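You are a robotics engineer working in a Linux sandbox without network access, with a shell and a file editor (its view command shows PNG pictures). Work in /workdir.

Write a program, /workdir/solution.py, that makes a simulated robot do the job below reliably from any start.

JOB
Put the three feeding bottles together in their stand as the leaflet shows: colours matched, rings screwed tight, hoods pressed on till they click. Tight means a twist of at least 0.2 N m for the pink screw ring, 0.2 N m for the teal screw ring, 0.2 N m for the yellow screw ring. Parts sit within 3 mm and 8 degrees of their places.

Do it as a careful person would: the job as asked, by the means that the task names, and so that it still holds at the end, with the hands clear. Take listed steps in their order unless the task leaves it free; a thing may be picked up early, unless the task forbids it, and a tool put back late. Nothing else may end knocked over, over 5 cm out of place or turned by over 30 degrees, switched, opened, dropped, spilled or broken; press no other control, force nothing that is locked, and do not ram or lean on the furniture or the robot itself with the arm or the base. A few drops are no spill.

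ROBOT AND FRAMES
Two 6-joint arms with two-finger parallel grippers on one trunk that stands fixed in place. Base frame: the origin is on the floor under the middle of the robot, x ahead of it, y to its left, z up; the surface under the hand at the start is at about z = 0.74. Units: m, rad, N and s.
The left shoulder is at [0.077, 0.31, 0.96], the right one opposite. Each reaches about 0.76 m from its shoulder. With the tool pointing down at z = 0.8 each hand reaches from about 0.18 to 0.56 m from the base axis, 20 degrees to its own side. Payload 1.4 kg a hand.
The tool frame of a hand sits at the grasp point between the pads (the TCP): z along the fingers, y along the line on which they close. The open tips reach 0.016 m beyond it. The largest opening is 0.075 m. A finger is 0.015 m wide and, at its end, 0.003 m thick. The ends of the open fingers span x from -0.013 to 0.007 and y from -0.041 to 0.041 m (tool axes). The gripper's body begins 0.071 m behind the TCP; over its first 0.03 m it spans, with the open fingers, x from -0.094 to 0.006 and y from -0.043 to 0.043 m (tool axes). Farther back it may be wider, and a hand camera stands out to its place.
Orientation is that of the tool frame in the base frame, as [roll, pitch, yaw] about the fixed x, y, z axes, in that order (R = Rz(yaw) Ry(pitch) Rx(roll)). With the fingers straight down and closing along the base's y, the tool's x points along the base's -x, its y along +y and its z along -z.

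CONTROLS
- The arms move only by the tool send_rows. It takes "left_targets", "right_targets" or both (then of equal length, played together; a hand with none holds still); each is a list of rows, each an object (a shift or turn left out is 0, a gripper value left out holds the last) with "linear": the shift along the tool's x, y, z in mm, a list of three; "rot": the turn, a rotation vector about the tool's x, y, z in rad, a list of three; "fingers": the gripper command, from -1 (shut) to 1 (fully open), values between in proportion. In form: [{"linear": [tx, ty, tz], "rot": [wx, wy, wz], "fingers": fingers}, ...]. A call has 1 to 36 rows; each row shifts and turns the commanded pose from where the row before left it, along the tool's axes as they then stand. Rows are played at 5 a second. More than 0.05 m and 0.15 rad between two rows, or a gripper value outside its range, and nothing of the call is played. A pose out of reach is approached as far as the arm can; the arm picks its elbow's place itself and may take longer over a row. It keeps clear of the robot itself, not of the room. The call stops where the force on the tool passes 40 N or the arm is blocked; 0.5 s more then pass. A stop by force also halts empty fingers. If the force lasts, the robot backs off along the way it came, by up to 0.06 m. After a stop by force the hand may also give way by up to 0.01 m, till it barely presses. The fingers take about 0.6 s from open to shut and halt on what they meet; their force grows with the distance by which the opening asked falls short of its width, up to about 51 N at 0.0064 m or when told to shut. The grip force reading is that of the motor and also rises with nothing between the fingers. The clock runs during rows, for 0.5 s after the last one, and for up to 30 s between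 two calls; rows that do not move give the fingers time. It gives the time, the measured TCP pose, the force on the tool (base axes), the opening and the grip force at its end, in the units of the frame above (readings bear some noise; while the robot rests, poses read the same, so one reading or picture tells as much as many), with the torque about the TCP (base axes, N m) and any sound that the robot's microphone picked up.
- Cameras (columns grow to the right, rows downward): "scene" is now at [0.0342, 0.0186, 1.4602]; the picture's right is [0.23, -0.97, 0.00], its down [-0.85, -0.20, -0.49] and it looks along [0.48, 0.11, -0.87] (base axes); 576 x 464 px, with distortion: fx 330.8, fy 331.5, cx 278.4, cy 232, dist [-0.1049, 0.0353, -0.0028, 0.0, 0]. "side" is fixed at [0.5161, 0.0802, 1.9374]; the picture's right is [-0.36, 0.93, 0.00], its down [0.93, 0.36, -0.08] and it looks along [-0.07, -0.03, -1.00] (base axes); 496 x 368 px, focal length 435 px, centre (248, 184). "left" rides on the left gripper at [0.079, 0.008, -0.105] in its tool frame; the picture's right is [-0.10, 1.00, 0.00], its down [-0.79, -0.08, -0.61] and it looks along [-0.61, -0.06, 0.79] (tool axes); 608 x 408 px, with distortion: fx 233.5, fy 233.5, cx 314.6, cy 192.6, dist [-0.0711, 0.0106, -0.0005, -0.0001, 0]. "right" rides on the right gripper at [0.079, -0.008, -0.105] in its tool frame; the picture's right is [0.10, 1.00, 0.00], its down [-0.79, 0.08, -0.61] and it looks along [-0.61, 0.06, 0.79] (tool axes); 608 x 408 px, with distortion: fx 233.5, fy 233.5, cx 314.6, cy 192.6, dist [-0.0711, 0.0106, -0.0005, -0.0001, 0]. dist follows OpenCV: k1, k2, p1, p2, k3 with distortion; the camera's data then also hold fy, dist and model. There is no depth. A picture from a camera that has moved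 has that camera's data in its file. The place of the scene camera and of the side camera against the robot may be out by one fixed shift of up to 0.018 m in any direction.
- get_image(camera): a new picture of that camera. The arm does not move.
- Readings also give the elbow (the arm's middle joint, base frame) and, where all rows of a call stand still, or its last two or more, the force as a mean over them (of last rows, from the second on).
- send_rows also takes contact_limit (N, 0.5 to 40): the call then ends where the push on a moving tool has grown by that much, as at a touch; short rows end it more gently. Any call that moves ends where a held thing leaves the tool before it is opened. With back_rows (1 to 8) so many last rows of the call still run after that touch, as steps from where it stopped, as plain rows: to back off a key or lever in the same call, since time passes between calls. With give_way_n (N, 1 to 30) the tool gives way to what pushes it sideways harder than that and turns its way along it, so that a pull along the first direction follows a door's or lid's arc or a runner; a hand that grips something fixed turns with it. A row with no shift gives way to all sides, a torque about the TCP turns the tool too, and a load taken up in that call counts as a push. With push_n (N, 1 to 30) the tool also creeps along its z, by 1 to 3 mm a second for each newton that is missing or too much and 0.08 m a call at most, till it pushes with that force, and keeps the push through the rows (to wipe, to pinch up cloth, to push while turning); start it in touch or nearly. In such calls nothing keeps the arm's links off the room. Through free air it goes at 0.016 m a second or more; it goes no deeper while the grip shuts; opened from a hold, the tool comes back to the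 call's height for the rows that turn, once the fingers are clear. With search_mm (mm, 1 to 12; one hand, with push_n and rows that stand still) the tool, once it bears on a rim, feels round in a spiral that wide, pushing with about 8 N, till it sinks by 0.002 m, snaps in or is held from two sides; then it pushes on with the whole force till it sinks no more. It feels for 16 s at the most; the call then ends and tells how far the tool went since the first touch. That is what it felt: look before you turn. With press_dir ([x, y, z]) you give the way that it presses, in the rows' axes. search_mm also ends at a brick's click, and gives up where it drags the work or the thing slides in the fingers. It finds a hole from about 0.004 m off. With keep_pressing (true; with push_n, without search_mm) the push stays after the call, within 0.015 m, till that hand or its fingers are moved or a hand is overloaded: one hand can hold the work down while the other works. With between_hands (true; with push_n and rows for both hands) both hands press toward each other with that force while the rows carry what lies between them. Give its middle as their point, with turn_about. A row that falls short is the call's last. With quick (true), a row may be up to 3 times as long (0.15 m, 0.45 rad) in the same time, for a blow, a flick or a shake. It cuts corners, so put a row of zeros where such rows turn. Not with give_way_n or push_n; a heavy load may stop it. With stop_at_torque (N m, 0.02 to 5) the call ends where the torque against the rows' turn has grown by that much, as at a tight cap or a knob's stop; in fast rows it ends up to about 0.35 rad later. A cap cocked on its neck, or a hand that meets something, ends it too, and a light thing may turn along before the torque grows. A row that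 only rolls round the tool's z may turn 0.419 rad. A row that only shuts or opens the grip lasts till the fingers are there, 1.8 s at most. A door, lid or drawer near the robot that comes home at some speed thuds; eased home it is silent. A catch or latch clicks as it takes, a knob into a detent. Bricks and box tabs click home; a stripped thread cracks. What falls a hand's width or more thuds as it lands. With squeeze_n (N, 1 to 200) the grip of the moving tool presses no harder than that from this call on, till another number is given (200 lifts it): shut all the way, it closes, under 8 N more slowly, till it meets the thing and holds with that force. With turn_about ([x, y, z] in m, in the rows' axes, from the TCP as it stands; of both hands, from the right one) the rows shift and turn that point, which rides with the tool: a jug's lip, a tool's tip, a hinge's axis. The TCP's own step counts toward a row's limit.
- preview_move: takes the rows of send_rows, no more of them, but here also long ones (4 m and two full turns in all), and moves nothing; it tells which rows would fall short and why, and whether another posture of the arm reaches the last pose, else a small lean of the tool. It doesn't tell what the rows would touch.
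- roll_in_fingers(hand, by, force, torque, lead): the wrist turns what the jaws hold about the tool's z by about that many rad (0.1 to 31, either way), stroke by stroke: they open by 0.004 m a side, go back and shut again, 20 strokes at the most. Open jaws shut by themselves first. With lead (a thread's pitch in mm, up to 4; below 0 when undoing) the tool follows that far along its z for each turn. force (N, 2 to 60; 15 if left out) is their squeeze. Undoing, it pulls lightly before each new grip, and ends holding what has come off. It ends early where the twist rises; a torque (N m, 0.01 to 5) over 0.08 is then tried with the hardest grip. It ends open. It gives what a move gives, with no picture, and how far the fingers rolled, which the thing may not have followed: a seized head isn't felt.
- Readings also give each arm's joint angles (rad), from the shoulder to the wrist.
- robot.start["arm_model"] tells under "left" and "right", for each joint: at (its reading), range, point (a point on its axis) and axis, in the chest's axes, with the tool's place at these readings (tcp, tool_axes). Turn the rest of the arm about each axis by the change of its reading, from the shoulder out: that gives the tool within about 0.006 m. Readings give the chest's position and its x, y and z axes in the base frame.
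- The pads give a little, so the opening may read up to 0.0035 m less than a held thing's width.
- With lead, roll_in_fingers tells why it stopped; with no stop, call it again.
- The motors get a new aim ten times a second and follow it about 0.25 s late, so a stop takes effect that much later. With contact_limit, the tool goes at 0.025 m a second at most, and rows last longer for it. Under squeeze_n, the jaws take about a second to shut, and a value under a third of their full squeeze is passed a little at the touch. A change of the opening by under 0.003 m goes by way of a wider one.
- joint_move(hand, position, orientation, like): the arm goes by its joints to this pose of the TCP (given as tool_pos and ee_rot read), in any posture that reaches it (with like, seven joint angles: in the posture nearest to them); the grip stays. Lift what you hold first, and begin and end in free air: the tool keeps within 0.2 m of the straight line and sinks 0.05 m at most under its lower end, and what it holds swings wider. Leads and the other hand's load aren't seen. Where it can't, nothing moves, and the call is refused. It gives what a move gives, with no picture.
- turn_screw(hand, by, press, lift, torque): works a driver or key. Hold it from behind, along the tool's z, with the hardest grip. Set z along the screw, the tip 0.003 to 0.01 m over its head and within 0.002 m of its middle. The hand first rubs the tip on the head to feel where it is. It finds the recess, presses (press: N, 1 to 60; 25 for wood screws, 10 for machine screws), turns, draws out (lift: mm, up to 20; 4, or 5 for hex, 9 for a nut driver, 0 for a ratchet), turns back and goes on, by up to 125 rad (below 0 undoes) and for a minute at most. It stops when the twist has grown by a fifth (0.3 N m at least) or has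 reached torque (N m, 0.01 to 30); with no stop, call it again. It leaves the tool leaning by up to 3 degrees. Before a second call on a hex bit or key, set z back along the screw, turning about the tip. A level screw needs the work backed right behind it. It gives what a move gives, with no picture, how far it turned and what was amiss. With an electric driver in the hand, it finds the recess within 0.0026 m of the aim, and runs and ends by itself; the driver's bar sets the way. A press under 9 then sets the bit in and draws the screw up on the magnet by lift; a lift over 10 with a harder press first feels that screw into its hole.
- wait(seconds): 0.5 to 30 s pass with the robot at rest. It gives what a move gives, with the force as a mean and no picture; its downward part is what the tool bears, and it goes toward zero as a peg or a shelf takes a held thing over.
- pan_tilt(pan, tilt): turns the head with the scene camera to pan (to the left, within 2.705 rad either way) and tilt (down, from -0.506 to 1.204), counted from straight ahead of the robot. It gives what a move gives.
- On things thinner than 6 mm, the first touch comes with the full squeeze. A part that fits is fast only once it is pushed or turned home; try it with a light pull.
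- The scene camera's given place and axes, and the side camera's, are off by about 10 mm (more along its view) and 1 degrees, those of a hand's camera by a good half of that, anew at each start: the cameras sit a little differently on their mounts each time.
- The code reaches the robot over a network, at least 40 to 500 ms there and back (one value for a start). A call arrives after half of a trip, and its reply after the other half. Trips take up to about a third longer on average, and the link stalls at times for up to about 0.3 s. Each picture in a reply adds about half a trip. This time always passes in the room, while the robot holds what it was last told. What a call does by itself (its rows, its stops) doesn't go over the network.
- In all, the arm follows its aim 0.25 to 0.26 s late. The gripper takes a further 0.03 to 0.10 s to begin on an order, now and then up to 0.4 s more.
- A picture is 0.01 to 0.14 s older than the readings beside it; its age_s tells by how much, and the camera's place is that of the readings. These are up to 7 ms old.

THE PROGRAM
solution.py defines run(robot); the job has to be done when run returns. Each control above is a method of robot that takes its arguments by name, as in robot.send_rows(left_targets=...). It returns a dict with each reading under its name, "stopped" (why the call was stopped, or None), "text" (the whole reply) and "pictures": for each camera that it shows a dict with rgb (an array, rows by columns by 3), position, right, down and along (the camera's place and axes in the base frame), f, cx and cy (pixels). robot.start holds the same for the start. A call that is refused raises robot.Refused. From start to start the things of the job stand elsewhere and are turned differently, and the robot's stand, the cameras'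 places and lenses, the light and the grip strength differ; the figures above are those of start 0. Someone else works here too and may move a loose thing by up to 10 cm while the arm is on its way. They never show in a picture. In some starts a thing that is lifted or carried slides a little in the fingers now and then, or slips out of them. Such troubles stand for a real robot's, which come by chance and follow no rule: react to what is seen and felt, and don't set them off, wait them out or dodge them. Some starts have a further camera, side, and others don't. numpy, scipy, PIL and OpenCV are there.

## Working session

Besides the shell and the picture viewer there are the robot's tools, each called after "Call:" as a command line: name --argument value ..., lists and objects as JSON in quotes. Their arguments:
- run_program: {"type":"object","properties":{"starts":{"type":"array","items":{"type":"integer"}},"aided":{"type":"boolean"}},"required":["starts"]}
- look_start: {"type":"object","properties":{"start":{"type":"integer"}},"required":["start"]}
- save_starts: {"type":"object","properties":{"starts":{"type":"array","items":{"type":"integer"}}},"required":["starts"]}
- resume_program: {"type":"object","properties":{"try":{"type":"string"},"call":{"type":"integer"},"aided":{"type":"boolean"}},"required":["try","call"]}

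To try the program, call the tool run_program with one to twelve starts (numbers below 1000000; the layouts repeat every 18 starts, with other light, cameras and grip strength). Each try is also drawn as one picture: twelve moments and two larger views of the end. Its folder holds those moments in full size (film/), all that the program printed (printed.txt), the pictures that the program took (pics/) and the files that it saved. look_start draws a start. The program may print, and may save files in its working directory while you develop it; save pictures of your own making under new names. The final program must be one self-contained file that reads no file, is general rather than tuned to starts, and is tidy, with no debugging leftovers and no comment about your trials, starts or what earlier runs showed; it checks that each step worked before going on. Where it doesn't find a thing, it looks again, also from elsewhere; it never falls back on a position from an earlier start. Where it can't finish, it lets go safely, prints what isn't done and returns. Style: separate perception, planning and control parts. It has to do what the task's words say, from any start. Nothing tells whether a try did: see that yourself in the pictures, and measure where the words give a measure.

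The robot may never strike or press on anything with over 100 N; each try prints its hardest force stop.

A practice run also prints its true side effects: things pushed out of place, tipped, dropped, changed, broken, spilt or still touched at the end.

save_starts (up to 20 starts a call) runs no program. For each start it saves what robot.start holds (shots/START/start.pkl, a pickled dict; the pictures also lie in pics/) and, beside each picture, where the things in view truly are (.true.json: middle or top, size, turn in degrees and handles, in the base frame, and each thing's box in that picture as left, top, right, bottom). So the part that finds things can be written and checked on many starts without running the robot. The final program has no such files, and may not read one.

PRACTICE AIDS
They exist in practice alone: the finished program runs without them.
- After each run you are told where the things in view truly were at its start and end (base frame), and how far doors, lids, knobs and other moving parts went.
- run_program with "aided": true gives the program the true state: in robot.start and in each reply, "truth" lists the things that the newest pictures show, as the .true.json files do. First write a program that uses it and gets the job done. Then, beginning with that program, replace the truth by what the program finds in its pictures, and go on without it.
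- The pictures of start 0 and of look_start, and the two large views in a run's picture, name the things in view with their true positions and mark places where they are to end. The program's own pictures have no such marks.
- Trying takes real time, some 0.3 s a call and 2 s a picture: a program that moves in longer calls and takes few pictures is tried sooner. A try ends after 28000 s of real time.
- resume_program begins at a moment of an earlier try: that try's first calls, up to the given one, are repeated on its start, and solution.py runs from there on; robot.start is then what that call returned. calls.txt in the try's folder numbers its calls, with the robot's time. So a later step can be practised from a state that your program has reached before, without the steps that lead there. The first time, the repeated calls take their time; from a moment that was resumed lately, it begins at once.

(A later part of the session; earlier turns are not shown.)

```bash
        self.heard = ""

    @property
    def gap(self):
        return self.link.readings[self.hand + "_finger_gap"]

    @property
    def force(self):
        return np.array(self.link.readings[self.hand + "_force"])

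    def synchronise(self):
        """Set the robot's commanded pose to the measured one, so that it is known."""
        self.command, readings = self.tool.reading, self.link.readings
        self.link.call("joint_move", hand=self.hand, position=readings[self.hand + "_tool_pos"],
                       orientation=readings[self.hand + "_ee_rot"])

    def send(self, commands, fingers=None, **options):
        """Play joint commands as rows; gives why the robot stopped, or None."""
        steps = [self.command]
        for command in commands:
            move = delta_of(inv(link_frames(steps[-1])[-1]) @ link_frames(command)[-1])
            steps += list(np.linspace(steps[-1], command, 2 + int(max(norm(move[:3]) / 0.044, norm(move[3:]) / 0.138)))[1:])
        poses = link_frames(np.array(steps))[:, -1]
        moves = [delta_of(move) for move in inv(poses[:-1]) @ poses[1:]]
        rows = [{"linear": (move[:3] / MM).round(4).tolist(), "rot": move[3:].round(7).tolist()} for move in moves]
        if fingers is not None:
            rows[-2]["fingers"] = fingers
        for first in range(0, len(rows), self.ROWS_PER_CALL):
            batch = rows[first:first + self.ROWS_PER_CALL]
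            reply = self.link.call("send_rows", **{self.hand + "_targets": batch}, **options)
            self.command = self.tool.reading if reply["stopped"] else steps[first + len(batch)]
            self.heard += str(reply.get("heard", ""))
            self._check_load()
            if reply["stopped"]:
                return reply["stopped"]
            if any("out of reach" in key for key in reply):
                self.synchronise()
                raise Trouble(f"the {self.hand} arm fell short")
        return None

    def _check_load(self):
        if self.load is not None and self.gap < 0.3 * self.site.width * MM:
            part, self.load = self.load, None
            part.lose()
            raise Trouble(f"the {part} slipped out of the fingers")

    def _commands(self, path):
        """Commands for a path of true joints, the readings that it should give, and each joint's last direction."""
        side, last, commands = np.zeros(6), self.tool.joints, []
        for joints in path:
            side, last = np.clip(side + (joints - last) / 0.0015, -1, 1), joints
            reading = self.tool.reading_for(joints, np.where(abs(joints - self.tool.joints) > 0.004, side, self.tool.side))
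            commands.append(reading + self.leads.mean(0) + side * np.ptp(self.leads, axis=0) / 2)
        return np.array(commands), reading, side

    def follow(self, path, learn=True):
        """Go along true joints; in free air, learn from the miss how far each joint has to be led."""
        if not np.isfinite(path).all():
            raise Trouble(f"out of the {self.hand} arm's reach")
        commands, reading, side = self._commands(path)
        stopped = self.send(commands)
        if stopped:
            raise Trouble(stopped)
        if learn:
            self.leads += 0.4 * np.clip(reading - self.tool.reading, -0.008, 0.008) * (side == [[-1], [1]])

    def travel(self, path):
        """Follow a long path at full speed, easing in and out."""
        poses = link_frames(path)[:, -1]
        moves = np.array([delta_of(move) for move in inv(poses[:-1]) @ poses[1:]])
        effort = np.max([norm(moves[:, :3]) / 0.035, norm(moves[:, 3:]) / 0.125, abs(np.diff(path, axis=0)).max(1) / 0.125], 0)
        way = np.r_[0, np.cumsum(effort)]
        rows = np.arange(int(way[-1]) + 4)
        speeds = np.minimum(1, np.minimum((rows + 1) / 2.5, (rows[::-1] + 0.5) / 4))
        self.follow(resample(path, way, way[-1] * np.cumsum(speeds) / speeds.sum()), learn=False)

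    def glide(self, *poses, speed=4 * MM, learn=True):
        """Go slowly in straight lines through poses."""
        line, last = [], self.tool.pose
        for pose in poses:
            move = delta_of(inv(last) @ pose)
            count = 1 + int(max(norm(move[:3]), 0.1 * norm(move[3:])) / speed)
            line += [last @ small_move(move * (i + 1) / count) for i in range(count)]
            last = pose
        self.follow(self.tool.solve(np.array(line)), learn)

    def settle(self, pose, point=np.zeros(3), tries=4):
        """Go to a pose in free air, and again until a point of the tool is closely there."""
        for _ in range(tries):
            self.glide(pose)
            miss = (carry(self.tool.pose, point) - carry(pose, point))[0]
            if norm(miss[:2]) < 0.9 * MM and abs(miss[2]) < 1.5 * MM:
                break

    def push(self, poses, forces, point, **options):
        """Go through poses while pushing with forces at a point; gives why the robot stopped, or None."""
        path = self.tool.solve(np.array(poses))
        if not np.isfinite(path).all():
            raise Trouble(f"out of the {self.hand} arm's reach")
        sides = np.clip(np.diff(path, axis=0, prepend=path[:1]) / 0.002, -1, 1)
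        readings = np.array([self.tool.reading_for(joints) for joints in path])
        lead = yielding(path, carry(inv(self.tool.parent.pose), point), np.array(forces))
        return self.send(readings + lead + self.leads.mean(0) + sides * np.ptp(self.leads, axis=0) / 2, **options)

    def set_fingers(self, opening, **options):
        """Move the fingers, with the command in the middle of the friction so that the arm stays put."""
        self.send([self.tool.reading + self.leads.mean(0)] * 3, fingers=2 * min(opening / self.WIDEST, 1) - 1, **options)

    def grip(self, squeeze):
        self.set_fingers(0, squeeze_n=squeeze)

    def open(self, opening):
        self.load = None
        if abs(self.gap - opening) > MM:
            self.set_fingers(opening)


EOF
cat > src/e_job.py <<'EOF'
# ======================================================================================
# The job
# ======================================================================================

PARKED = {"left": np.array([0.5, -0.6, 0.1, 0.9, 0, 0]), "right": np.array([0, -0.6, 0.1, 0.9, 0, 0])}
# heights over a part's resting place: clear of all, about to touch, as far as the fingers take it, and still good
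Entry = namedtuple("Entry", "clear touch aim good")
ENTRIES = {kind: Entry(*np.array(heights) * MM) for kind, heights in {
    "bottle": (36, 26, -3, 5), "collar": (45, 27, 2, 14), "straw": (84, 30, 14, 24),
    "teat": (26, 14, -1, 5), "ring": (60, 17, -3, 4), "hood": (48, 6, -2, 3)}.items()}


class Job:
    TRIES = 8

    def __init__(self, robot):
        self.world = World()
        self.link = Link(robot, self.world)
        self.planner = Planner(self.world)
        self.arms = {hand: Arm(self.link, hand) for hand in HANDS}
        self.bottles = {part.colour: part for part in self.world.parts if part.kind == "bottle"}
        self.done = set()
        self.turned = dict.fromkeys(COLOURS, 0.0)
        self.failed_grasps = []
        self.anything_fell = False

    # ---- moving

    def go(self, arm, joints):
        other = self.arms[HANDS[arm.hand == "left"]]
        if joints is not PARKED[arm.hand]:
            self.park(other)
        if not np.isfinite(joints).all():
            raise Trouble(f"out of the {arm.hand} arm's reach")
        arm.travel(self.planner.path(arm.hand, joints, arm.gap, arm.load))

    def park(self, arm):
        if norm(arm.tool.joints - PARKED[arm.hand]) > 0.2:
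            self.go(arm, PARKED[arm.hand])

    # ---- looking

    def look(self, camera, review=()):
        """Take a picture and bring the world up to date; gives the things seen."""
        picture = self.link.picture(camera)
        return self.world.track(picture) | self.world.discover(picture, self.anything_fell, review)

    def look_at(self, arm, thing, near=None, used=()):
        points = carry(thing.pose, thing.shape.points)
        points = points[points[:, 2] > points[:, 2].max() - 0.05]
        self.go(arm, self.planner.view(arm.hand, points[:: len(points) // 15], arm.gap, arm.load, near,
                                       [thing] + self.world.parts_at(thing.pose), 0.17 + 0.03 * len(used), used))

    def inspect(self, arm, thing, near=None):
        """Look at a thing from close by, and from elsewhere if it is not seen; tells whether it was."""
        used = []
        for _ in range(3):
            self.look_at(arm, thing, near, used)
            before = thing.pose
            if thing in self.look(arm.hand, [thing]):
                if norm(thing.position - before[:3, 3]) < 0.012:
                    return True
            used.append(self.world.cameras[arm.hand].position)
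        return False

    def overview(self):
        """Look at the whole table with the head's camera."""
        for arm in self.arms.values():
            self.park(arm)
        return self.look("scene")

    def sweep(self, arm, spots, until=lambda: False):
        """Look down at spots of the table from high up."""
        for spot in spots:
            if until():
                break
            points = spot + revolve([(0.05, 0.03), (0.11, 0.03)], np.arange(8) * np.pi / 4)
            self.go(arm, self.planner.view(arm.hand, points, arm.gap, subject=self.world.things, distance=0.33))
            self.look(arm.hand, [part for part in self.world.parts if part.kind in ("straw", "collar")])

    def tour(self, until=lambda: False):
        """Look at every region of the table with the hands' cameras."""
        table, half = self.world.table
        for hand, side in (("right", -1), ("left", 1)):
            spots = np.array([(-0.7, 0.05), (-0.2, 0.05), (-0.1, 0.4), (-0.1, 0.7), (-0.65, 0.75), (-0.65, 0.45)])
            self.sweep(self.arms[hand], carry(table, np.c_[spots * half * (1, side), np.zeros(len(spots))]), until)

    def survey(self):
        """Raise the arms out of the way, learn how the cameras sit, and find everything."""
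        world = self.world
        for arm in self.arms.values():
            arm.synchronise()
            arm.travel(densify(np.array([arm.tool.joints, PARKED[arm.hand]]), 0.025))
        self.link.call("pan_tilt", pan=0.2, tilt=1.0)
        scene = self.link.picture("scene")
        world.find_table(scene)
        world.find_leaflet(scene)
        world.discover(scene)
        for arm, opening in product(self.arms.values(), (0.038, 0.056, 0.075)):
            arm.open(opening)
            world.measure(self.link.picture(arm.hand), world.grippers[arm.hand])
        self.tour()
        world.find_table(scene)
        world.find_leaflet(scene)

    def find(self, things):
        """Look everywhere for things that are lost."""
        def all_found():
            return not any(thing.lost for thing in things)

        self.anything_fell = True
        self.overview()
        self.tour(all_found)

    # ---- taking and setting down

    def seat_of(self, kind, colour):
        """Where a part comes to rest when it is put on, before it is screwed or pressed home."""
        if kind == "bottle":
            return self.world.well(colour)
        height = {"ring": RING_ON_THREAD, "hood": HOOD_ON_RING}.get(kind, SEATS[kind])
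        return shift(self.bottles[colour].position + height * Z) @ spin(Z, yaw_of(self.world.stand.pose))

    def route(self, part, colour):
        return Route(self.planner, part, self.seat_of(part.kind, colour))

    def pick(self, part, colour):
        """Take a part with whichever hand serves best; gives that arm."""
        pick = self.route(part, colour).best_pick(self.failed_grasps)
        for _ in range(3):
            arm = self.arms[pick.hand or min(HANDS, key=lambda hand: norm(part.position - ARM_BASE[hand]))]
            part.loosen(part.spread((2, 2, 1), 1))
            if not self.inspect(arm, part, None if pick.hand is None else part.pose @ pick.grasp):
                part.misses += 2
                raise Trouble(f"the {part} is not where it was")
            pick = self.route(part, colour).best_pick(self.failed_grasps, arm.hand)
            if pick.hand == arm.hand:
                break
        else:
            raise Trouble(f"no way to take the {part}")
        arm.open(pick.site.opening * MM)
        before = part.pose
        hover = np.clip(carry(before, part.shape.points)[:, 2].max() - (before @ pick.grasp)[2, 3] + 0.022, 0.025, 0.055)
        self.go(arm, arm.tool.solve(backed_off(before @ pick.grasp, hover)))
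        self.look(arm.hand)
        if norm(part.position - before[:3, 3]) > 5 * MM:
            raise Trouble(f"the {part} has moved")
        self.close_on(arm, part, pick)
        arm.glide(backed_off(arm.tool.pose, 0.03), learn=False)
        self.look(arm.hand)
        return arm

    def close_on(self, arm, part, pick):
        target, site = part.pose @ pick.grasp, pick.site
        arm.settle(backed_off(target, 0.016), site.contact, tries=2)
        arm.settle(target, site.contact, tries=3)
        arm.grip(SQUEEZE[part.kind])
        if abs(arm.gap / MM + 1 - site.width) > max(5, 0.2 * site.width):
            self.failed_grasps.append(target)
            arm.open(site.opening * MM)
            arm.glide(backed_off(target, 0.04), learn=False)
            part.loosen(part.spread((6, 6, 2), 6))
            raise Trouble(f"the fingers did not close well on the {part}")
        part.place(arm.tool, site.squared(inv(arm.tool.pose) @ part.pose), (1, 0.4, 1), 3, site.contact)
        arm.load, arm.site = part, site

    def hover(self, arm, goal, height):
        """Carry the load to a height over its goal, and look at how it lies in the fingers."""
        self.go(arm, arm.tool.solve(shift(height * Z) @ goal @ inv(arm.load.local)))
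        self.look(arm.hand)

    @staticmethod
    def carrying(arm, goal, height=0.0):
        """The tool pose that holds the load at a height over a goal."""
        return shift(height * Z) @ goal @ inv(arm.load.local)

    def let_go(self, arm):
        arm.open(arm.site.opening * MM)
        arm.glide(backed_off(arm.tool.pose, 0.03), speed=6 * MM, learn=False)

    def set_down(self, arm, goal):
        """Put the load on the table."""
        part = arm.load
        self.hover(arm, goal, 0.03)
        arm.settle(self.carrying(arm, goal, 6 * MM), tries=2)
        arm.glide(self.carrying(arm, goal, -1 * MM), speed=2 * MM, learn=False)
        part.place(None, shift((part.position - goal[:3, 3]) * (1, 1, 0)) @ goal, (4, 4, 1), 4)
        self.let_go(arm)

    # ---- putting parts on

    def lower(self, arm, goal):
        """Lower the load straight into its seat, circling a little if it catches."""
        part, entry = arm.load, ENTRIES[arm.load.kind]
        arm.settle(self.carrying(arm, goal, entry.touch), carry(part.local, part.shape.points[:, 2].min() * Z)[0])
        arm.glide(self.carrying(arm, goal, entry.aim), speed=2.5 * MM, learn=False)
        if part.position[2] - goal[2, 3] > entry.good:
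            height = part.position[2] - goal[2, 3] - 4 * MM
            circle = shift(revolve([(3 * MM, 0)], np.arange(9) * np.pi / 4)) @ self.carrying(arm, goal, height)
            arm.glide(*circle, self.carrying(arm, goal, entry.aim), speed=2.5 * MM, learn=False)

    def slip_over(self, arm, goal):
        """Hook one side of a collar over the neck, draw it in against the neck, then level and lower it."""
        entry, underside = ENTRIES["collar"], 20 * MM * Z
        side = np.sign((goal[:3, 1] @ arm.tool.pose[:3, 2]) or 1)

        def hooked(degrees, aside, height):
            tipped = about(underside, spin(X, -side * degrees * DEG))
            return self.carrying(arm, goal @ shift(side * aside * MM * Y) @ tipped, entry.touch + height * MM)

        arm.settle(hooked(14, 4, 9), arm.site.contact)
        arm.glide(hooked(14, 4, 0), hooked(14, -2, 0), hooked(0, -1, -5), self.carrying(arm, goal, entry.aim),
                  speed=2.5 * MM, learn=False)

    def put_on(self, arm, colour, goal):
        """Take the load into its seat, and feel by its height whether it got there."""
        part, entry = arm.load, ENTRIES[arm.load.kind]
        turn = inv(self.seat_of(part.kind, colour)) @ goal
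        self.hover(arm, goal, entry.clear)
        moved, goal = goal[:3, 3], self.seat_of(part.kind, colour) @ turn
        if norm(goal[:3, 3] - moved) > 8 * MM:
            raise Trouble("the stand has moved")
        (self.slip_over if part.kind == "collar" else self.lower)(arm, goal)
        if part.position[2] - goal[2, 3] > entry.good:
            arm.glide(self.carrying(arm, goal, entry.clear), learn=False)
            self.doubt_stand(colour)
            raise Trouble(f"the {part} did not go down into its seat")
        if part.kind == "hood":
            self.press_home(arm, goal)
        parent = self.world.stand if part.kind == "bottle" else self.bottles[colour]
        sunk = shift((SEATS["hood"] - HOOD_ON_RING) * (part.kind == "hood") * Z)
        part.place(parent, inv(parent.pose) @ sunk @ goal, 0.6, (0.3, 0.3, 6))
        self.doubt_stand(colour)
        self.let_go(arm)

    def doubt_stand(self, colour):
        """Work on a bottle may shift it in its well, and the stand on the table."""
        stand, bottle = self.world.stand, self.bottles[colour]
        stand.loosen(stand.spread((0.7, 0.7, 0), (0, 0, 0.3)))
        if bottle.parent is stand:
            bottle.loosen(bottle.spread((0.6, 0.6, 0), 0))

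    def press_home(self, arm, goal):
        """Press a hood down, harder and harder, till it clicks."""
        pose, arm.heard, force = self.carrying(arm, goal, -3 * MM), "", 0
        limit = press_limit(arm.tool.joints[None])[0]
        for wanted in np.minimum((6, 9, 12, 16), limit):
            arm.push([pose] * 4, np.linspace(force, wanted, 4)[:, None] * -Z, goal[:3, 3])
            force = wanted
            if "snap" in arm.heard or "click" in arm.heard:
                break
        arm.push([pose] * 4, np.linspace(force, 0, 4)[:, None] * -Z, goal[:3, 3])
        if "snap" not in arm.heard and "click" not in arm.heard:
            arm.glide(self.carrying(arm, goal, ENTRIES["hood"].clear), learn=False)
            raise Trouble(f"the {arm.load} did not click")

    def check_seated(self, arm, part, colour):
        """Look whether a part that was let go sits straight and fully down."""
        seat, used = part.pose, []
        for _ in range(2):
            self.look_at(arm, part, arm.tool.pose, used)
            picture = self.link.picture(arm.hand)
            if part in self.world.track(picture):
                return
            used.append(picture.camera.position)
        print("not seen seated", part)

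    # ---- screwing

    def grip_to_turn(self, part, angle, press):
        """Grip a ring or hood where it can best be turned; gives the arm, its pose and the stroke."""
        strokes = [self.planner.stroke(hand, part, abs(angle), press) for hand in HANDS]
        stroke = max(strokes, key=lambda stroke: stroke.merit - 0.3 * norm(self.arms[stroke.hand].tool.position - part.position))
        if stroke.start is None:
            raise Trouble(f"no way to turn the {part}")
        arm, site = self.arms[stroke.hand], SITES[part.kind][0]
        start = spin(Z, -stroke.angle * (angle < 0)) @ stroke.start
        arm.open(STROKE_OPENING)
        self.go(arm, arm.tool.solve(shift(part.position + 0.03 * Z) @ start))
        self.look(arm.hand)
        pose = shift(part.position) @ start
        arm.settle(pose, site.contact)
        arm.grip(200)
        if abs(arm.gap / MM + 1 - site.width) > 3:
            arm.open(STROKE_OPENING)
            raise Trouble(f"the fingers did not close well on the {part}")
        return arm, pose, stroke

    def twist(self, part, angle, press):
        """One stroke of up to an angle, clockwise if positive; gives the angle turned and whether the twist grew tight.

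        The bottle is loose in its well. It is pressed down to keep it from turning along, and
        where the arm cannot press hard it is also leant against the wall of the well.
        """
        arm, pose, stroke = self.grip_to_turn(part, angle, press)
        centre, floor = part.position, part.position * (1, 1, 0) + (TABLE + 6 * MM) * Z
        leaning = press > 5 and stroke.press < 0.9 * press
        way = (self.world.stand.pose @ spin(Z, (135 if part.colour == "pink" else 45) * DEG))[:3, 0] * leaning
        force = 2.2 * way - stroke.press * Z

        def held(turn, lean):
            sunk = THREAD_PITCH * turn / (2 * np.pi) * (press > 5)
            leant = about(floor + 0.0264 * way, spin(np.cross(Z, way), 6.5 * DEG * lean))
            return leant @ shift(-sunk * Z) @ about(centre, spin(Z, -turn)) @ pose

        shares = np.linspace(0, 1, 6)
        phases = [(lean, -3 * lean * Z) for lean in shares if leaning] + [(1, force * share) for share in shares[1:]]
        stopped = arm.push([held(0, lean) for lean, _ in phases], [push for _, push in phases], centre)
        if not stopped:
            turns = np.linspace(0, np.sign(angle) * stroke.angle, 2 + int(stroke.angle / (6 * DEG)))
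            stopped = arm.push([held(turn, 1) for turn in turns], [force] * len(turns), centre, stop_at_torque=TIGHT)
        turned = np.sign(angle) * (wrap(-np.sign(angle) * yaw_of(arm.tool.pose @ inv(held(0, 1))) - 2.5) + 2.5)
        arm.push([held(turned, lean) for lean, _ in phases[::-1]] + [held(turned, 0)],
                 [push * (not stopped) for _, push in phases[::-1]] + [0 * Z], centre)
        arm.open(STROKE_OPENING)
        arm.glide(backed_off(arm.tool.pose, 0.022), speed=6 * MM, learn=False)
        self.doubt_stand(part.colour)
        return turned, "torque" in (stopped or "")

    def handle_turn(self, colour, doubt):
        """Look how far a bottle's handles stand turned, anticlockwise, from the line of the stand."""
        collar = self.world.part("collar", colour)
        arm = min(self.arms.values(), key=lambda arm: norm(arm.tool.position - collar.position))
        collar.loosen(collar.spread(0, (0, 0, doubt)))
        used = []
        for _ in range(3):
            picture = self.link.picture(arm.hand)
            self.world.track(picture, leave_out=[collar])
            if self.world.find_turn(picture, collar):
                break
            used.append(picture.camera.position)
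            self.look_at(arm, collar, arm.tool.pose, used[1:])
        return wrap(yaw_of(collar.pose) - yaw_of(self.world.stand.pose), np.pi)

    def screw(self, ring):
        """Turn a ring down its thread until the twist is high, or until it takes the held-down bottle along."""
        colour, handles = ring.colour, self.handle_turn(ring.colour, 2)
        for _ in range(30):
            left = THREAD_TURN - self.turned[colour]
            last = left < 50 * DEG
            turned, tight = self.twist(ring, *((max(left + 8 * DEG, 20 * DEG), 27) if last else (left - 35 * DEG, 16)))
            before, handles = handles, self.handle_turn(colour, 10)
            along = wrap(before - handles - 75 * DEG, np.pi) + 75 * DEG
            self.turned[colour] += turned - along
            sunk = THREAD_PITCH * min(self.turned[colour], THREAD_TURN) / (2 * np.pi)
            ring.place(ring.parent, shift((RING_ON_THREAD - sunk) * Z), 0.3, 0)
            if last and (tight or along > 5 * DEG):
                return
        raise Trouble(f"the {ring} does not get tight")

    def align_handles(self, grip):
        """Turn a whole bottle, by its tight ring or its hood, until the handles are in line."""
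        for _ in range(5):
            off = self.handle_turn(grip.colour, 5)
            if abs(off) < 3.5 * DEG:
                return
            self.twist(grip, off, 1)
        raise Trouble(f"the {grip.colour} handles are not in line")

    # ---- the steps

    def assemble(self, part, colour):
        """Do one step on one bottle, from whatever state it is in."""
        arm = next((arm for arm in self.arms.values() if arm.load is part), None)
        for _ in range(4):
            if part.rides_on(self.world.stand):
                break
            arm = arm if arm and arm.load else self.pick(part, colour)
            goal, final = self.route(part, colour).best_goal(arm.hand, arm.site)
            if final:
                self.aim(arm, colour, goal)
                goal, final = self.route(part, colour).best_goal(arm.hand, arm.site)
            if final:
                self.put_on(arm, colour, goal)
                self.check_seated(arm, part, colour)
            else:
                self.set_down(arm, goal)
        if not part.rides_on(self.world.stand):
            raise Trouble(f"the {part} is still on the table")
        if part.kind == "ring":
            self.screw(part)
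            self.align_handles(part)
        self.done.add((part.kind, colour))

    def aim(self, arm, colour, goal):
        """Look at the seat past the load, from close to where the arm will work."""
        bottle, stand, used = self.bottles[colour], self.world.stand, []
        near = self.carrying(arm, goal, ENTRIES[arm.load.kind].clear)
        for _ in range(3):
            before = self.world.well(colour)[:3, 3]
            points = before + revolve([(0.03, -0.039 if arm.load is bottle else 0.055)], np.arange(12) * np.pi / 6)
            self.go(arm, self.planner.view(arm.hand, points, arm.gap, arm.load, near, self.world.parts_at(shift(before)),
                                           0.17 + 0.03 * len(used), used))
            seen = self.look(arm.hand)
            if (stand in seen or bottle in seen - {arm.load}) and norm(self.world.well(colour)[:3, 3] - before) < 0.012:
                return
            used.append(self.world.cameras[arm.hand].position)
        stand.misses += 2
        raise Trouble("the stand is not where it was")

    def next_task(self, kind, colours, tries):
        """The part and the bottle to go on with; like parts are shared out so that they travel least."""
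        for colour in colours:
            for part in self.world.parts_at(self.world.well(colour)):
                if part.kind == kind:
                    return part, colour
        parts = [part for part in self.world.parts if part.kind == kind and part.known and not part.rides_on(self.world.stand)]
        held = [part for part in parts if part.parent is not None]
        pairs = [(part, colour) for part in held or parts for colour in colours if part.colour == colour or part.colour not in COLOURS]
        if not pairs:
            raise Trouble(f"no {kind} is to be seen")
        if held or len(pairs) == 1:
            return min(pairs, key=lambda pair: norm(pair[0].position - self.world.well(pair[1])[:3, 3]))
        costs = {pair: min(self.route(*pair).best_pick(self.failed_grasps).cost, 99) for pair in pairs}
        count = min(len(parts), len(colours))
        plans = [list(zip(some, order)) for some in permutations(parts, count) for order in permutations(colours, count)]
        plan = min(plans, key=lambda plan: sum(costs.get(pair, 999) for pair in plan))
        return min(plan, key=lambda pair: costs.get(pair, 999) + 10 * tries[pair[1]])

    def do_step(self, kind):
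        """Do one step of the leaflet on all three bottles; tells whether that worked."""
        tries = dict.fromkeys(COLOURS, 0)
        while colours := [colour for colour in COLOURS if (kind, colour) not in self.done and tries[colour] < self.TRIES]:
            colour = colours[0]
            try:
                needed = [thing for thing in self.world.things if thing.kind in (kind, "stand") and thing.parent is None]
                if any(thing.misses > 1 or not thing.known for thing in needed):
                    self.find(needed)
                part, colour = self.next_task(kind, colours, tries)
                self.assemble(part, colour)
            except Trouble as trouble:
                print(f"{colour} bottle, {kind}: {trouble}")
                tries[colour] += 1
        return all((kind, colour) in self.done for colour in COLOURS)

    def work(self):
        self.survey()
        for kind in STEPS:
            if not self.do_step(kind):
                break

    def finish(self):
        """Put down whatever is still held, take the hands away, and say what is left undone."""
        for arm in self.arms.values():
            self.park(arm)
        left = [f"{kind} of the {colour} bottle" for kind in STEPS for colour in COLOURS if (kind, colour) not in self.done]
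        print("Not done: " + ", ".join(left) if left else "All three bottles are put together.")


def run(robot):
    job = Job(robot)
    try:
        job.work()
    except Trouble as trouble:
        print(trouble)
    job.finish()
EOF
python3 - <<'EOF'
from ed import *
sub('a_base.py','THREAD_PITCH = 4 * MM\n','HOOD_ON_RING = 95 * MM\nTHREAD_PITCH = 4 * MM\nTHREAD_TURN = 535 * DEG\nTIGHT = 0.28\n\n')
sub('b_see.py','''    def rides_on(''','''    def lose(self):
        """The thing has fallen, and may be anywhere."""
        self.place(None, self.pose, 0, 0)
        self.known = False

    def rides_on(''','''    def well(self''','''    def part(self, kind, colour):
        return next(part for part in self.parts if (part.kind, part.colour) == (kind, colour))

    def well(self''')
between('b_see.py','    def track(','    def find_table','''    def track(self, picture, leave_out=()):
        """Measure the known things, the largest in the picture first; gives those that were seen."""
        eye = picture.camera.position
        known = sorted((thing for thing in self.things if thing.known and thing not in (self.leaflet, *leave_out)),
                       key=lambda thing: norm(thing.position - eye) / thing.shape.radius)
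        for thing in known:
            if isinstance(thing.parent, Tool):
                thing.loosen(thing.spread((0.5, 0.2, 0.7), 1.5, np.zeros(3)))
        fits = {thing: self.measure(picture, thing) for thing in known}
        for thing in known:
            if not fits[thing].good and fits[thing].in_view > 0.3:
                fits[thing] = self.measure(picture, thing, self.slack(thing))
            if not fits[thing].good and fits[thing].in_view > 0.6:
                thing.misses += 1
        return {thing for thing in known if fits[thing].good}

    @staticmethod
    def slack(thing):
        """How a thing may have been nudged, or have slid in the fingers, since it was last seen."""
        if isinstance(thing.parent, Tool):
            return thing.spread((4, 1, 5), (6, 12, 6), np.zeros(3))
        return thing.spread((4, 4, 0.3), (0, 0, 3)) * (thing.parent is None)

    def find_turn(self, picture, collar):
        """Measure a collar that may have turned any way round its bottle; tells whether it was seen."""
        others, seen = self.backdrop(picture, [collar], collar), inv(picture.camera.pose) @ collar.pose
        turns = spin(Z, np.arange(-90, 90, 6) * DEG)
        gains = [best_shift(picture, own, others, 2)[1] if (own := sketch(picture, collar.shape, collar.colour, seen @ turn))
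                 else 0 for turn in turns]
        if max(gains) < 100:
            return False
        collar.change_axes(turns[np.argmax(gains)])
        return self.measure(picture, collar, collar.spread(0, (0, 0, 4))).good

''')
sub('c_plan.py','''    def grasp(self, tilt):''','''    @property
    def frame(self):
        return shift(np.array(self.at) * MM) @ spin(Z, self.turn * DEG) @ spin(X, self.roll * DEG)

    def squared(self, pose):
        """A part's pose from the tool once the pads have centred it and turned it square to themselves."""
        site = pose @ self.frame
        squaring = about(site[:3, 3], small_move(np.r_[0, 0, 0, np.cross(site[:3, 1], Y)]))
        return shift(-site[1, 3] * Y) @ squaring @ pose

    def grasp(self, tilt):''','''        return (shift(np.array(self.at) * MM) @ spin(Z, self.turn * DEG) @ spin(X, self.roll * DEG) @ shift(lift * Z)
                @ spin(Y, -tilt) @ DOWN @ shift(-self.contact))''','''        return self.frame @ shift(lift * Z) @ spin(Y, -tilt) @ DOWN @ shift(-self.contact)''',
'def best_pick(self, failed=()):','def best_pick(self, failed=(), ready=None):','total = costs + onward[hand][:, None]','total = costs + onward[hand][:, None] - 2 * (hand == ready)')
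EOF
cat > src/z_debug.py <<'EOF'


import sys; sys.path.insert(0,'/workdir')
exec(open('/workdir/dbg.py').read())
EOF
cat > dbg.py <<'EOF'
import time,pickle,os,glob,traceback,json,types
np.set_printoptions(suppress=True,linewidth=220,precision=1)
CFG=json.load(open('/workdir/cfg.json'))
_L=open('log.txt','w');_S=dict(n=0,truth={},job=None,pic=0);os.makedirs('ov',exist_ok=True);os.makedirs('st',exist_ok=True)
def log(*a):
    j=_S['job'];_L.write('%d t%.0f c%.0f '%(_S['n'],j.link.readings['clock'] if j else 0,time.process_time())+' '.join(str(x) for x in a)+'\n');_L.flush()
def print(*a): log('PRINT',*a)
def tname(t):
    k=t['name'].split()[-1];c=t['name'].split()[0];return k,(c if c in COLOURS else None)
def tru(p):
    T=[t for t in _S['truth'] if tname(t)[0]==p.kind and tname(t)[1] in(None,p.colour)]
    if not T: return '-'
    t=min(T,key=lambda t:norm(p.position-t['centre']));return 'true %s y%d t%d'%((np.array(t['centre'])*1000).round().astype(int),t['yaw'],t['tilt'])
def desc(p): return '%s %s y%d t%d %s'%(p,p.position*1000,yaw_of(p.pose)/DEG,round(tilt_of(p.pose)/DEG),tru(p))
def hook(cls,name):
    def deco(f):
        o=getattr(cls,name);setattr(cls,name,lambda self,*a,**k:f(o,self,*a,**k))
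    return deco
@hook(Link,'call')
def _(o,s,c,**k):
    _S['n']+=1;r=o(s,c,**k)
    if r.get('truth'): _S['truth']=r['truth']
    ex={a:b for a,b in r.items() if a not in s.robot.start and 'allow' not in a and 'mean' not in a and 'so far' not in a and a!='taken' or a=='heard'}
    if ex: log('   !',ex)
    return r
def _ov(W,pic,seen):
    im=pic.rgb.copy();tc=inv(pic.camera.pose)
    for t in W.things:
        if not t.known: continue
        P=[p for p in sketch(pic,t.shape,t.colour,tc@t.pose) if p.colour==t.colour];m=np.zeros(im.shape[:2],np.uint8)
        for p in P: cv2.fillConvexPoly(m,(p.pixels*16).astype(np.int32),1,shift=4)
        e=(m-cv2.erode(m,cv2.getStructuringElement(cv2.MORPH_CROSS,(3,3))))>0;e[::2,::2]=0;e[1::2,1::2]=0;im[e]=(0,0,255) if t in seen else (255,0,0)
    cv2.putText(im,str(_S['n']),(5,20),0,.6,(255,255,255),2);cv2.imwrite('ov/%d.jpg'%_S['n'],im[...,::-1],[1,92])
_F={}
@hook(World,'measure')
def _(o,s,pic,t,*a):
    f=o(s,pic,t,*a);_F[t]=f;return f
@hook(World,'track')
def _(o,s,pic,*a,**k):
    B={h:s.tools[h].position-s.stand.position for h in HANDS};_F.clear();seen=o(s,pic,*a,**k);_ov(s,pic,seen);h=[n for n,c in s.cameras.items() if c is pic.camera][0]
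    log('  look',h,len(seen),'d',(s.tools[h].position-s.stand.position-B[h])*1000 if h in HANDS else '','bad',*['%s(%.1f %.2f %.1f %.0f)'%(str(t).replace(' ','_'),f.in_view,f.support,f.fill,f.surprise) for t,f in _F.items() if not f.good and (f.in_view>.6 or isinstance(t.parent,Tool))],*['HELD %s %s'%(t.local[:3,3]*1000,t.local[:3,2]*57.3) for t in s.parts if isinstance(t.parent,Tool)])
    return seen
@hook(World,'discover')
def _(o,s,*a):
    f=o(s,*a)
    if f: log('  found',*([desc(t) for t in f] if len(f)<6 else [len(f)]))
    return f
@hook(Arm,'settle')
def _(o,s,pose,point=np.zeros(3),**k):
    n=_S['n'];o(s,pose,point,**k);log('  settle',_S['n']-n,(carry(s.tool.pose,point)-carry(pose,point))[0]*1000,'F',s.force,desc(s.load) if s.load else '')
@hook(Arm,'glide')
def _(o,s,*P,**k):
    o(s,*P,**k)
    if not k.get('learn',True) and s.load: log('  glide',(s.tool.position-P[-1][:3,3])*1000,'F',s.force,desc(s.load),'gap',s.gap)
@hook(Arm,'grip')
def _(o,s,q):
    p=s.tool.position;o(s,q);log('  grip',s.gap,(s.tool.position-p)*1000)
@hook(Arm,'push')
def _(o,s,P,F,x,**k):
    r=o(s,P,F,x,**k);log('  push',np.array(F[-1]),(s.tool.position-P[-1][:3,3])*1000,'F',s.force,'T',s.link.readings[s.hand+'_wrist_torque'],s.gap);return r
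@hook(Job,'close_on')
def _(o,s,arm,p,k):
    T=p.pose@k.grasp;log(' pick',arm.hand,desc(p),'site',SITES[p.kind].index(k.site),'cost %.1f tilt %d incl %d'%(k.cost,180-tilt_of(T)/DEG,np.arcsin(T[2,1])/DEG),(arm.tool.solve(T)/DEG).round());o(s,arm,p,k)
@hook(Job,'put_on')
def _(o,s,arm,c,g):
    p=arm.load;log(' put',g[:3,3]*1000,'tilt %d'%(180-tilt_of(g@inv(p.local))/DEG),desc(s.bottles[c]) if p.kind!='bottle' else desc(s.world.stand));o(s,arm,c,g);log(' put done',desc(p))
@hook(Job,'set_down')
def _(o,s,arm,g):
    p=arm.load;log(' relay',g[:3,3]*1000);o(s,arm,g);log(' relay done',desc(p))
@hook(Job,'grip_to_turn')
def _(o,s,*a):
    r=o(s,*a);log(' stroke',r[0].hand,'%d deg N %.0f tilt %d'%(r[2].angle/DEG,r[2].press,180-tilt_of(r[1])/DEG),tru(a[0]),tru(s.bottles[a[0].colour]));return r
@hook(Job,'twist')
def _(o,s,p,*a):
    r=o(s,p,*a);log(' twisted %.0f'%(r[0]/DEG),r[1:],'before %.0f'%(s.turned[p.colour]/DEG),tru(p),tru(s.bottles[p.colour]),tru(s.world.stand));return r
@hook(Job,'handle_turn')
def _(o,s,c,*a):
    r=o(s,c,*a);log(' handles %.1f'%(r/DEG),tru(s.world.part('collar',c)));return r
class _P(pickle.Pickler):
    def persistent_id(s,o):
        if o is _S['robot']: return ('robot',)
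        if isinstance(o,type) and globals().get(o.__name__) is o: return ('class',o.__name__)
        if isinstance(o,Shape):
            for k,v in SHAPES.items():
                if v is o: return ('shape',k)
        if isinstance(o,Picture): return ('pic',o.focal,o.centre,o.size,np.packbits(o.valid))
        if isinstance(o,list) and o and isinstance(o[0],Sighting): return ('empty',)
class _U(pickle.Unpickler):
    def persistent_load(s,i):
        if i[0]=='pic':
            p=Picture.__new__(Picture);p.focal,p.centre,p.size=i[1:4];p.valid=np.unpackbits(i[4])[:p.size.prod()].reshape(p.size[::-1]).astype(bool);return p
        return _S['robot'] if i[0]=='robot' else globals()[i[1]] if i[0]=='class' else SHAPES[i[1]] if i[0]=='shape' else []
@hook(Job,'next_task')
def _(o,s,*a):
    with open('st/%d.pkl'%_S['n'],'wb') as f: _P(f).dump(s)
    if _S['n']>_S['n0']+CFG.get('calls',9999) or os.path.exists('/workdir/STOP'): raise SystemExit
    r=o(s,*a);log('TASK',desc(r[0]),'->',r[1]);return r
@hook(Job,'do_step')
def _(o,s,k):
    if k==CFG.get('until'): raise SystemExit
    return True if k in CFG.get('skip',()) else o(s,k)
@hook(Job,'survey')
def _(o,s):
    if _S['n0']: return
    o(s);log('SURVEY missing',[str(t) for t in s.world.things if t.lost])
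@hook(Job,'__init__')
def _(o,s,robot):
    _S.update(robot=robot,n0=0);o(s,robot);_S['job']=s;s.TRIES=CFG.get('tries',s.TRIES)
    if robot.start['clock']>1:
        for run_,n in CFG['resume']:
            j=_U(open(glob.glob('/workdir/runs/%s/st/%d.pkl'%(run_,n))[0],'rb')).load()
            if norm(np.array(j.link.readings['left_tool_pos'])-robot.start['left_tool_pos'])<.005 and os.getcwd().split('_')[-1]==run_.split('_')[-1]:
                vars(s).update(vars(j));s.TRIES=CFG.get('tries',8);_S['n']=_S['n0']=n;s.link.readings=robot.start;s.world.follow(robot.start);break
        else: log('NO RESUME');raise SystemExit
_run=run
def run(robot):
    try: _run(robot)
    except SystemExit: pass
    except Exception: log('CRASH',traceback.format_exc())
    log('END')
EOF
echo '{"tries":2,"until":"teat"}' > cfg.json; python3 build.py dev; python3 -c "import sol"; python3 -m pyflakes sol.py 2>&1 | head; wc -l sol.py
```

```text
python3.13: No module named pyflakes
2126 sol.py
```

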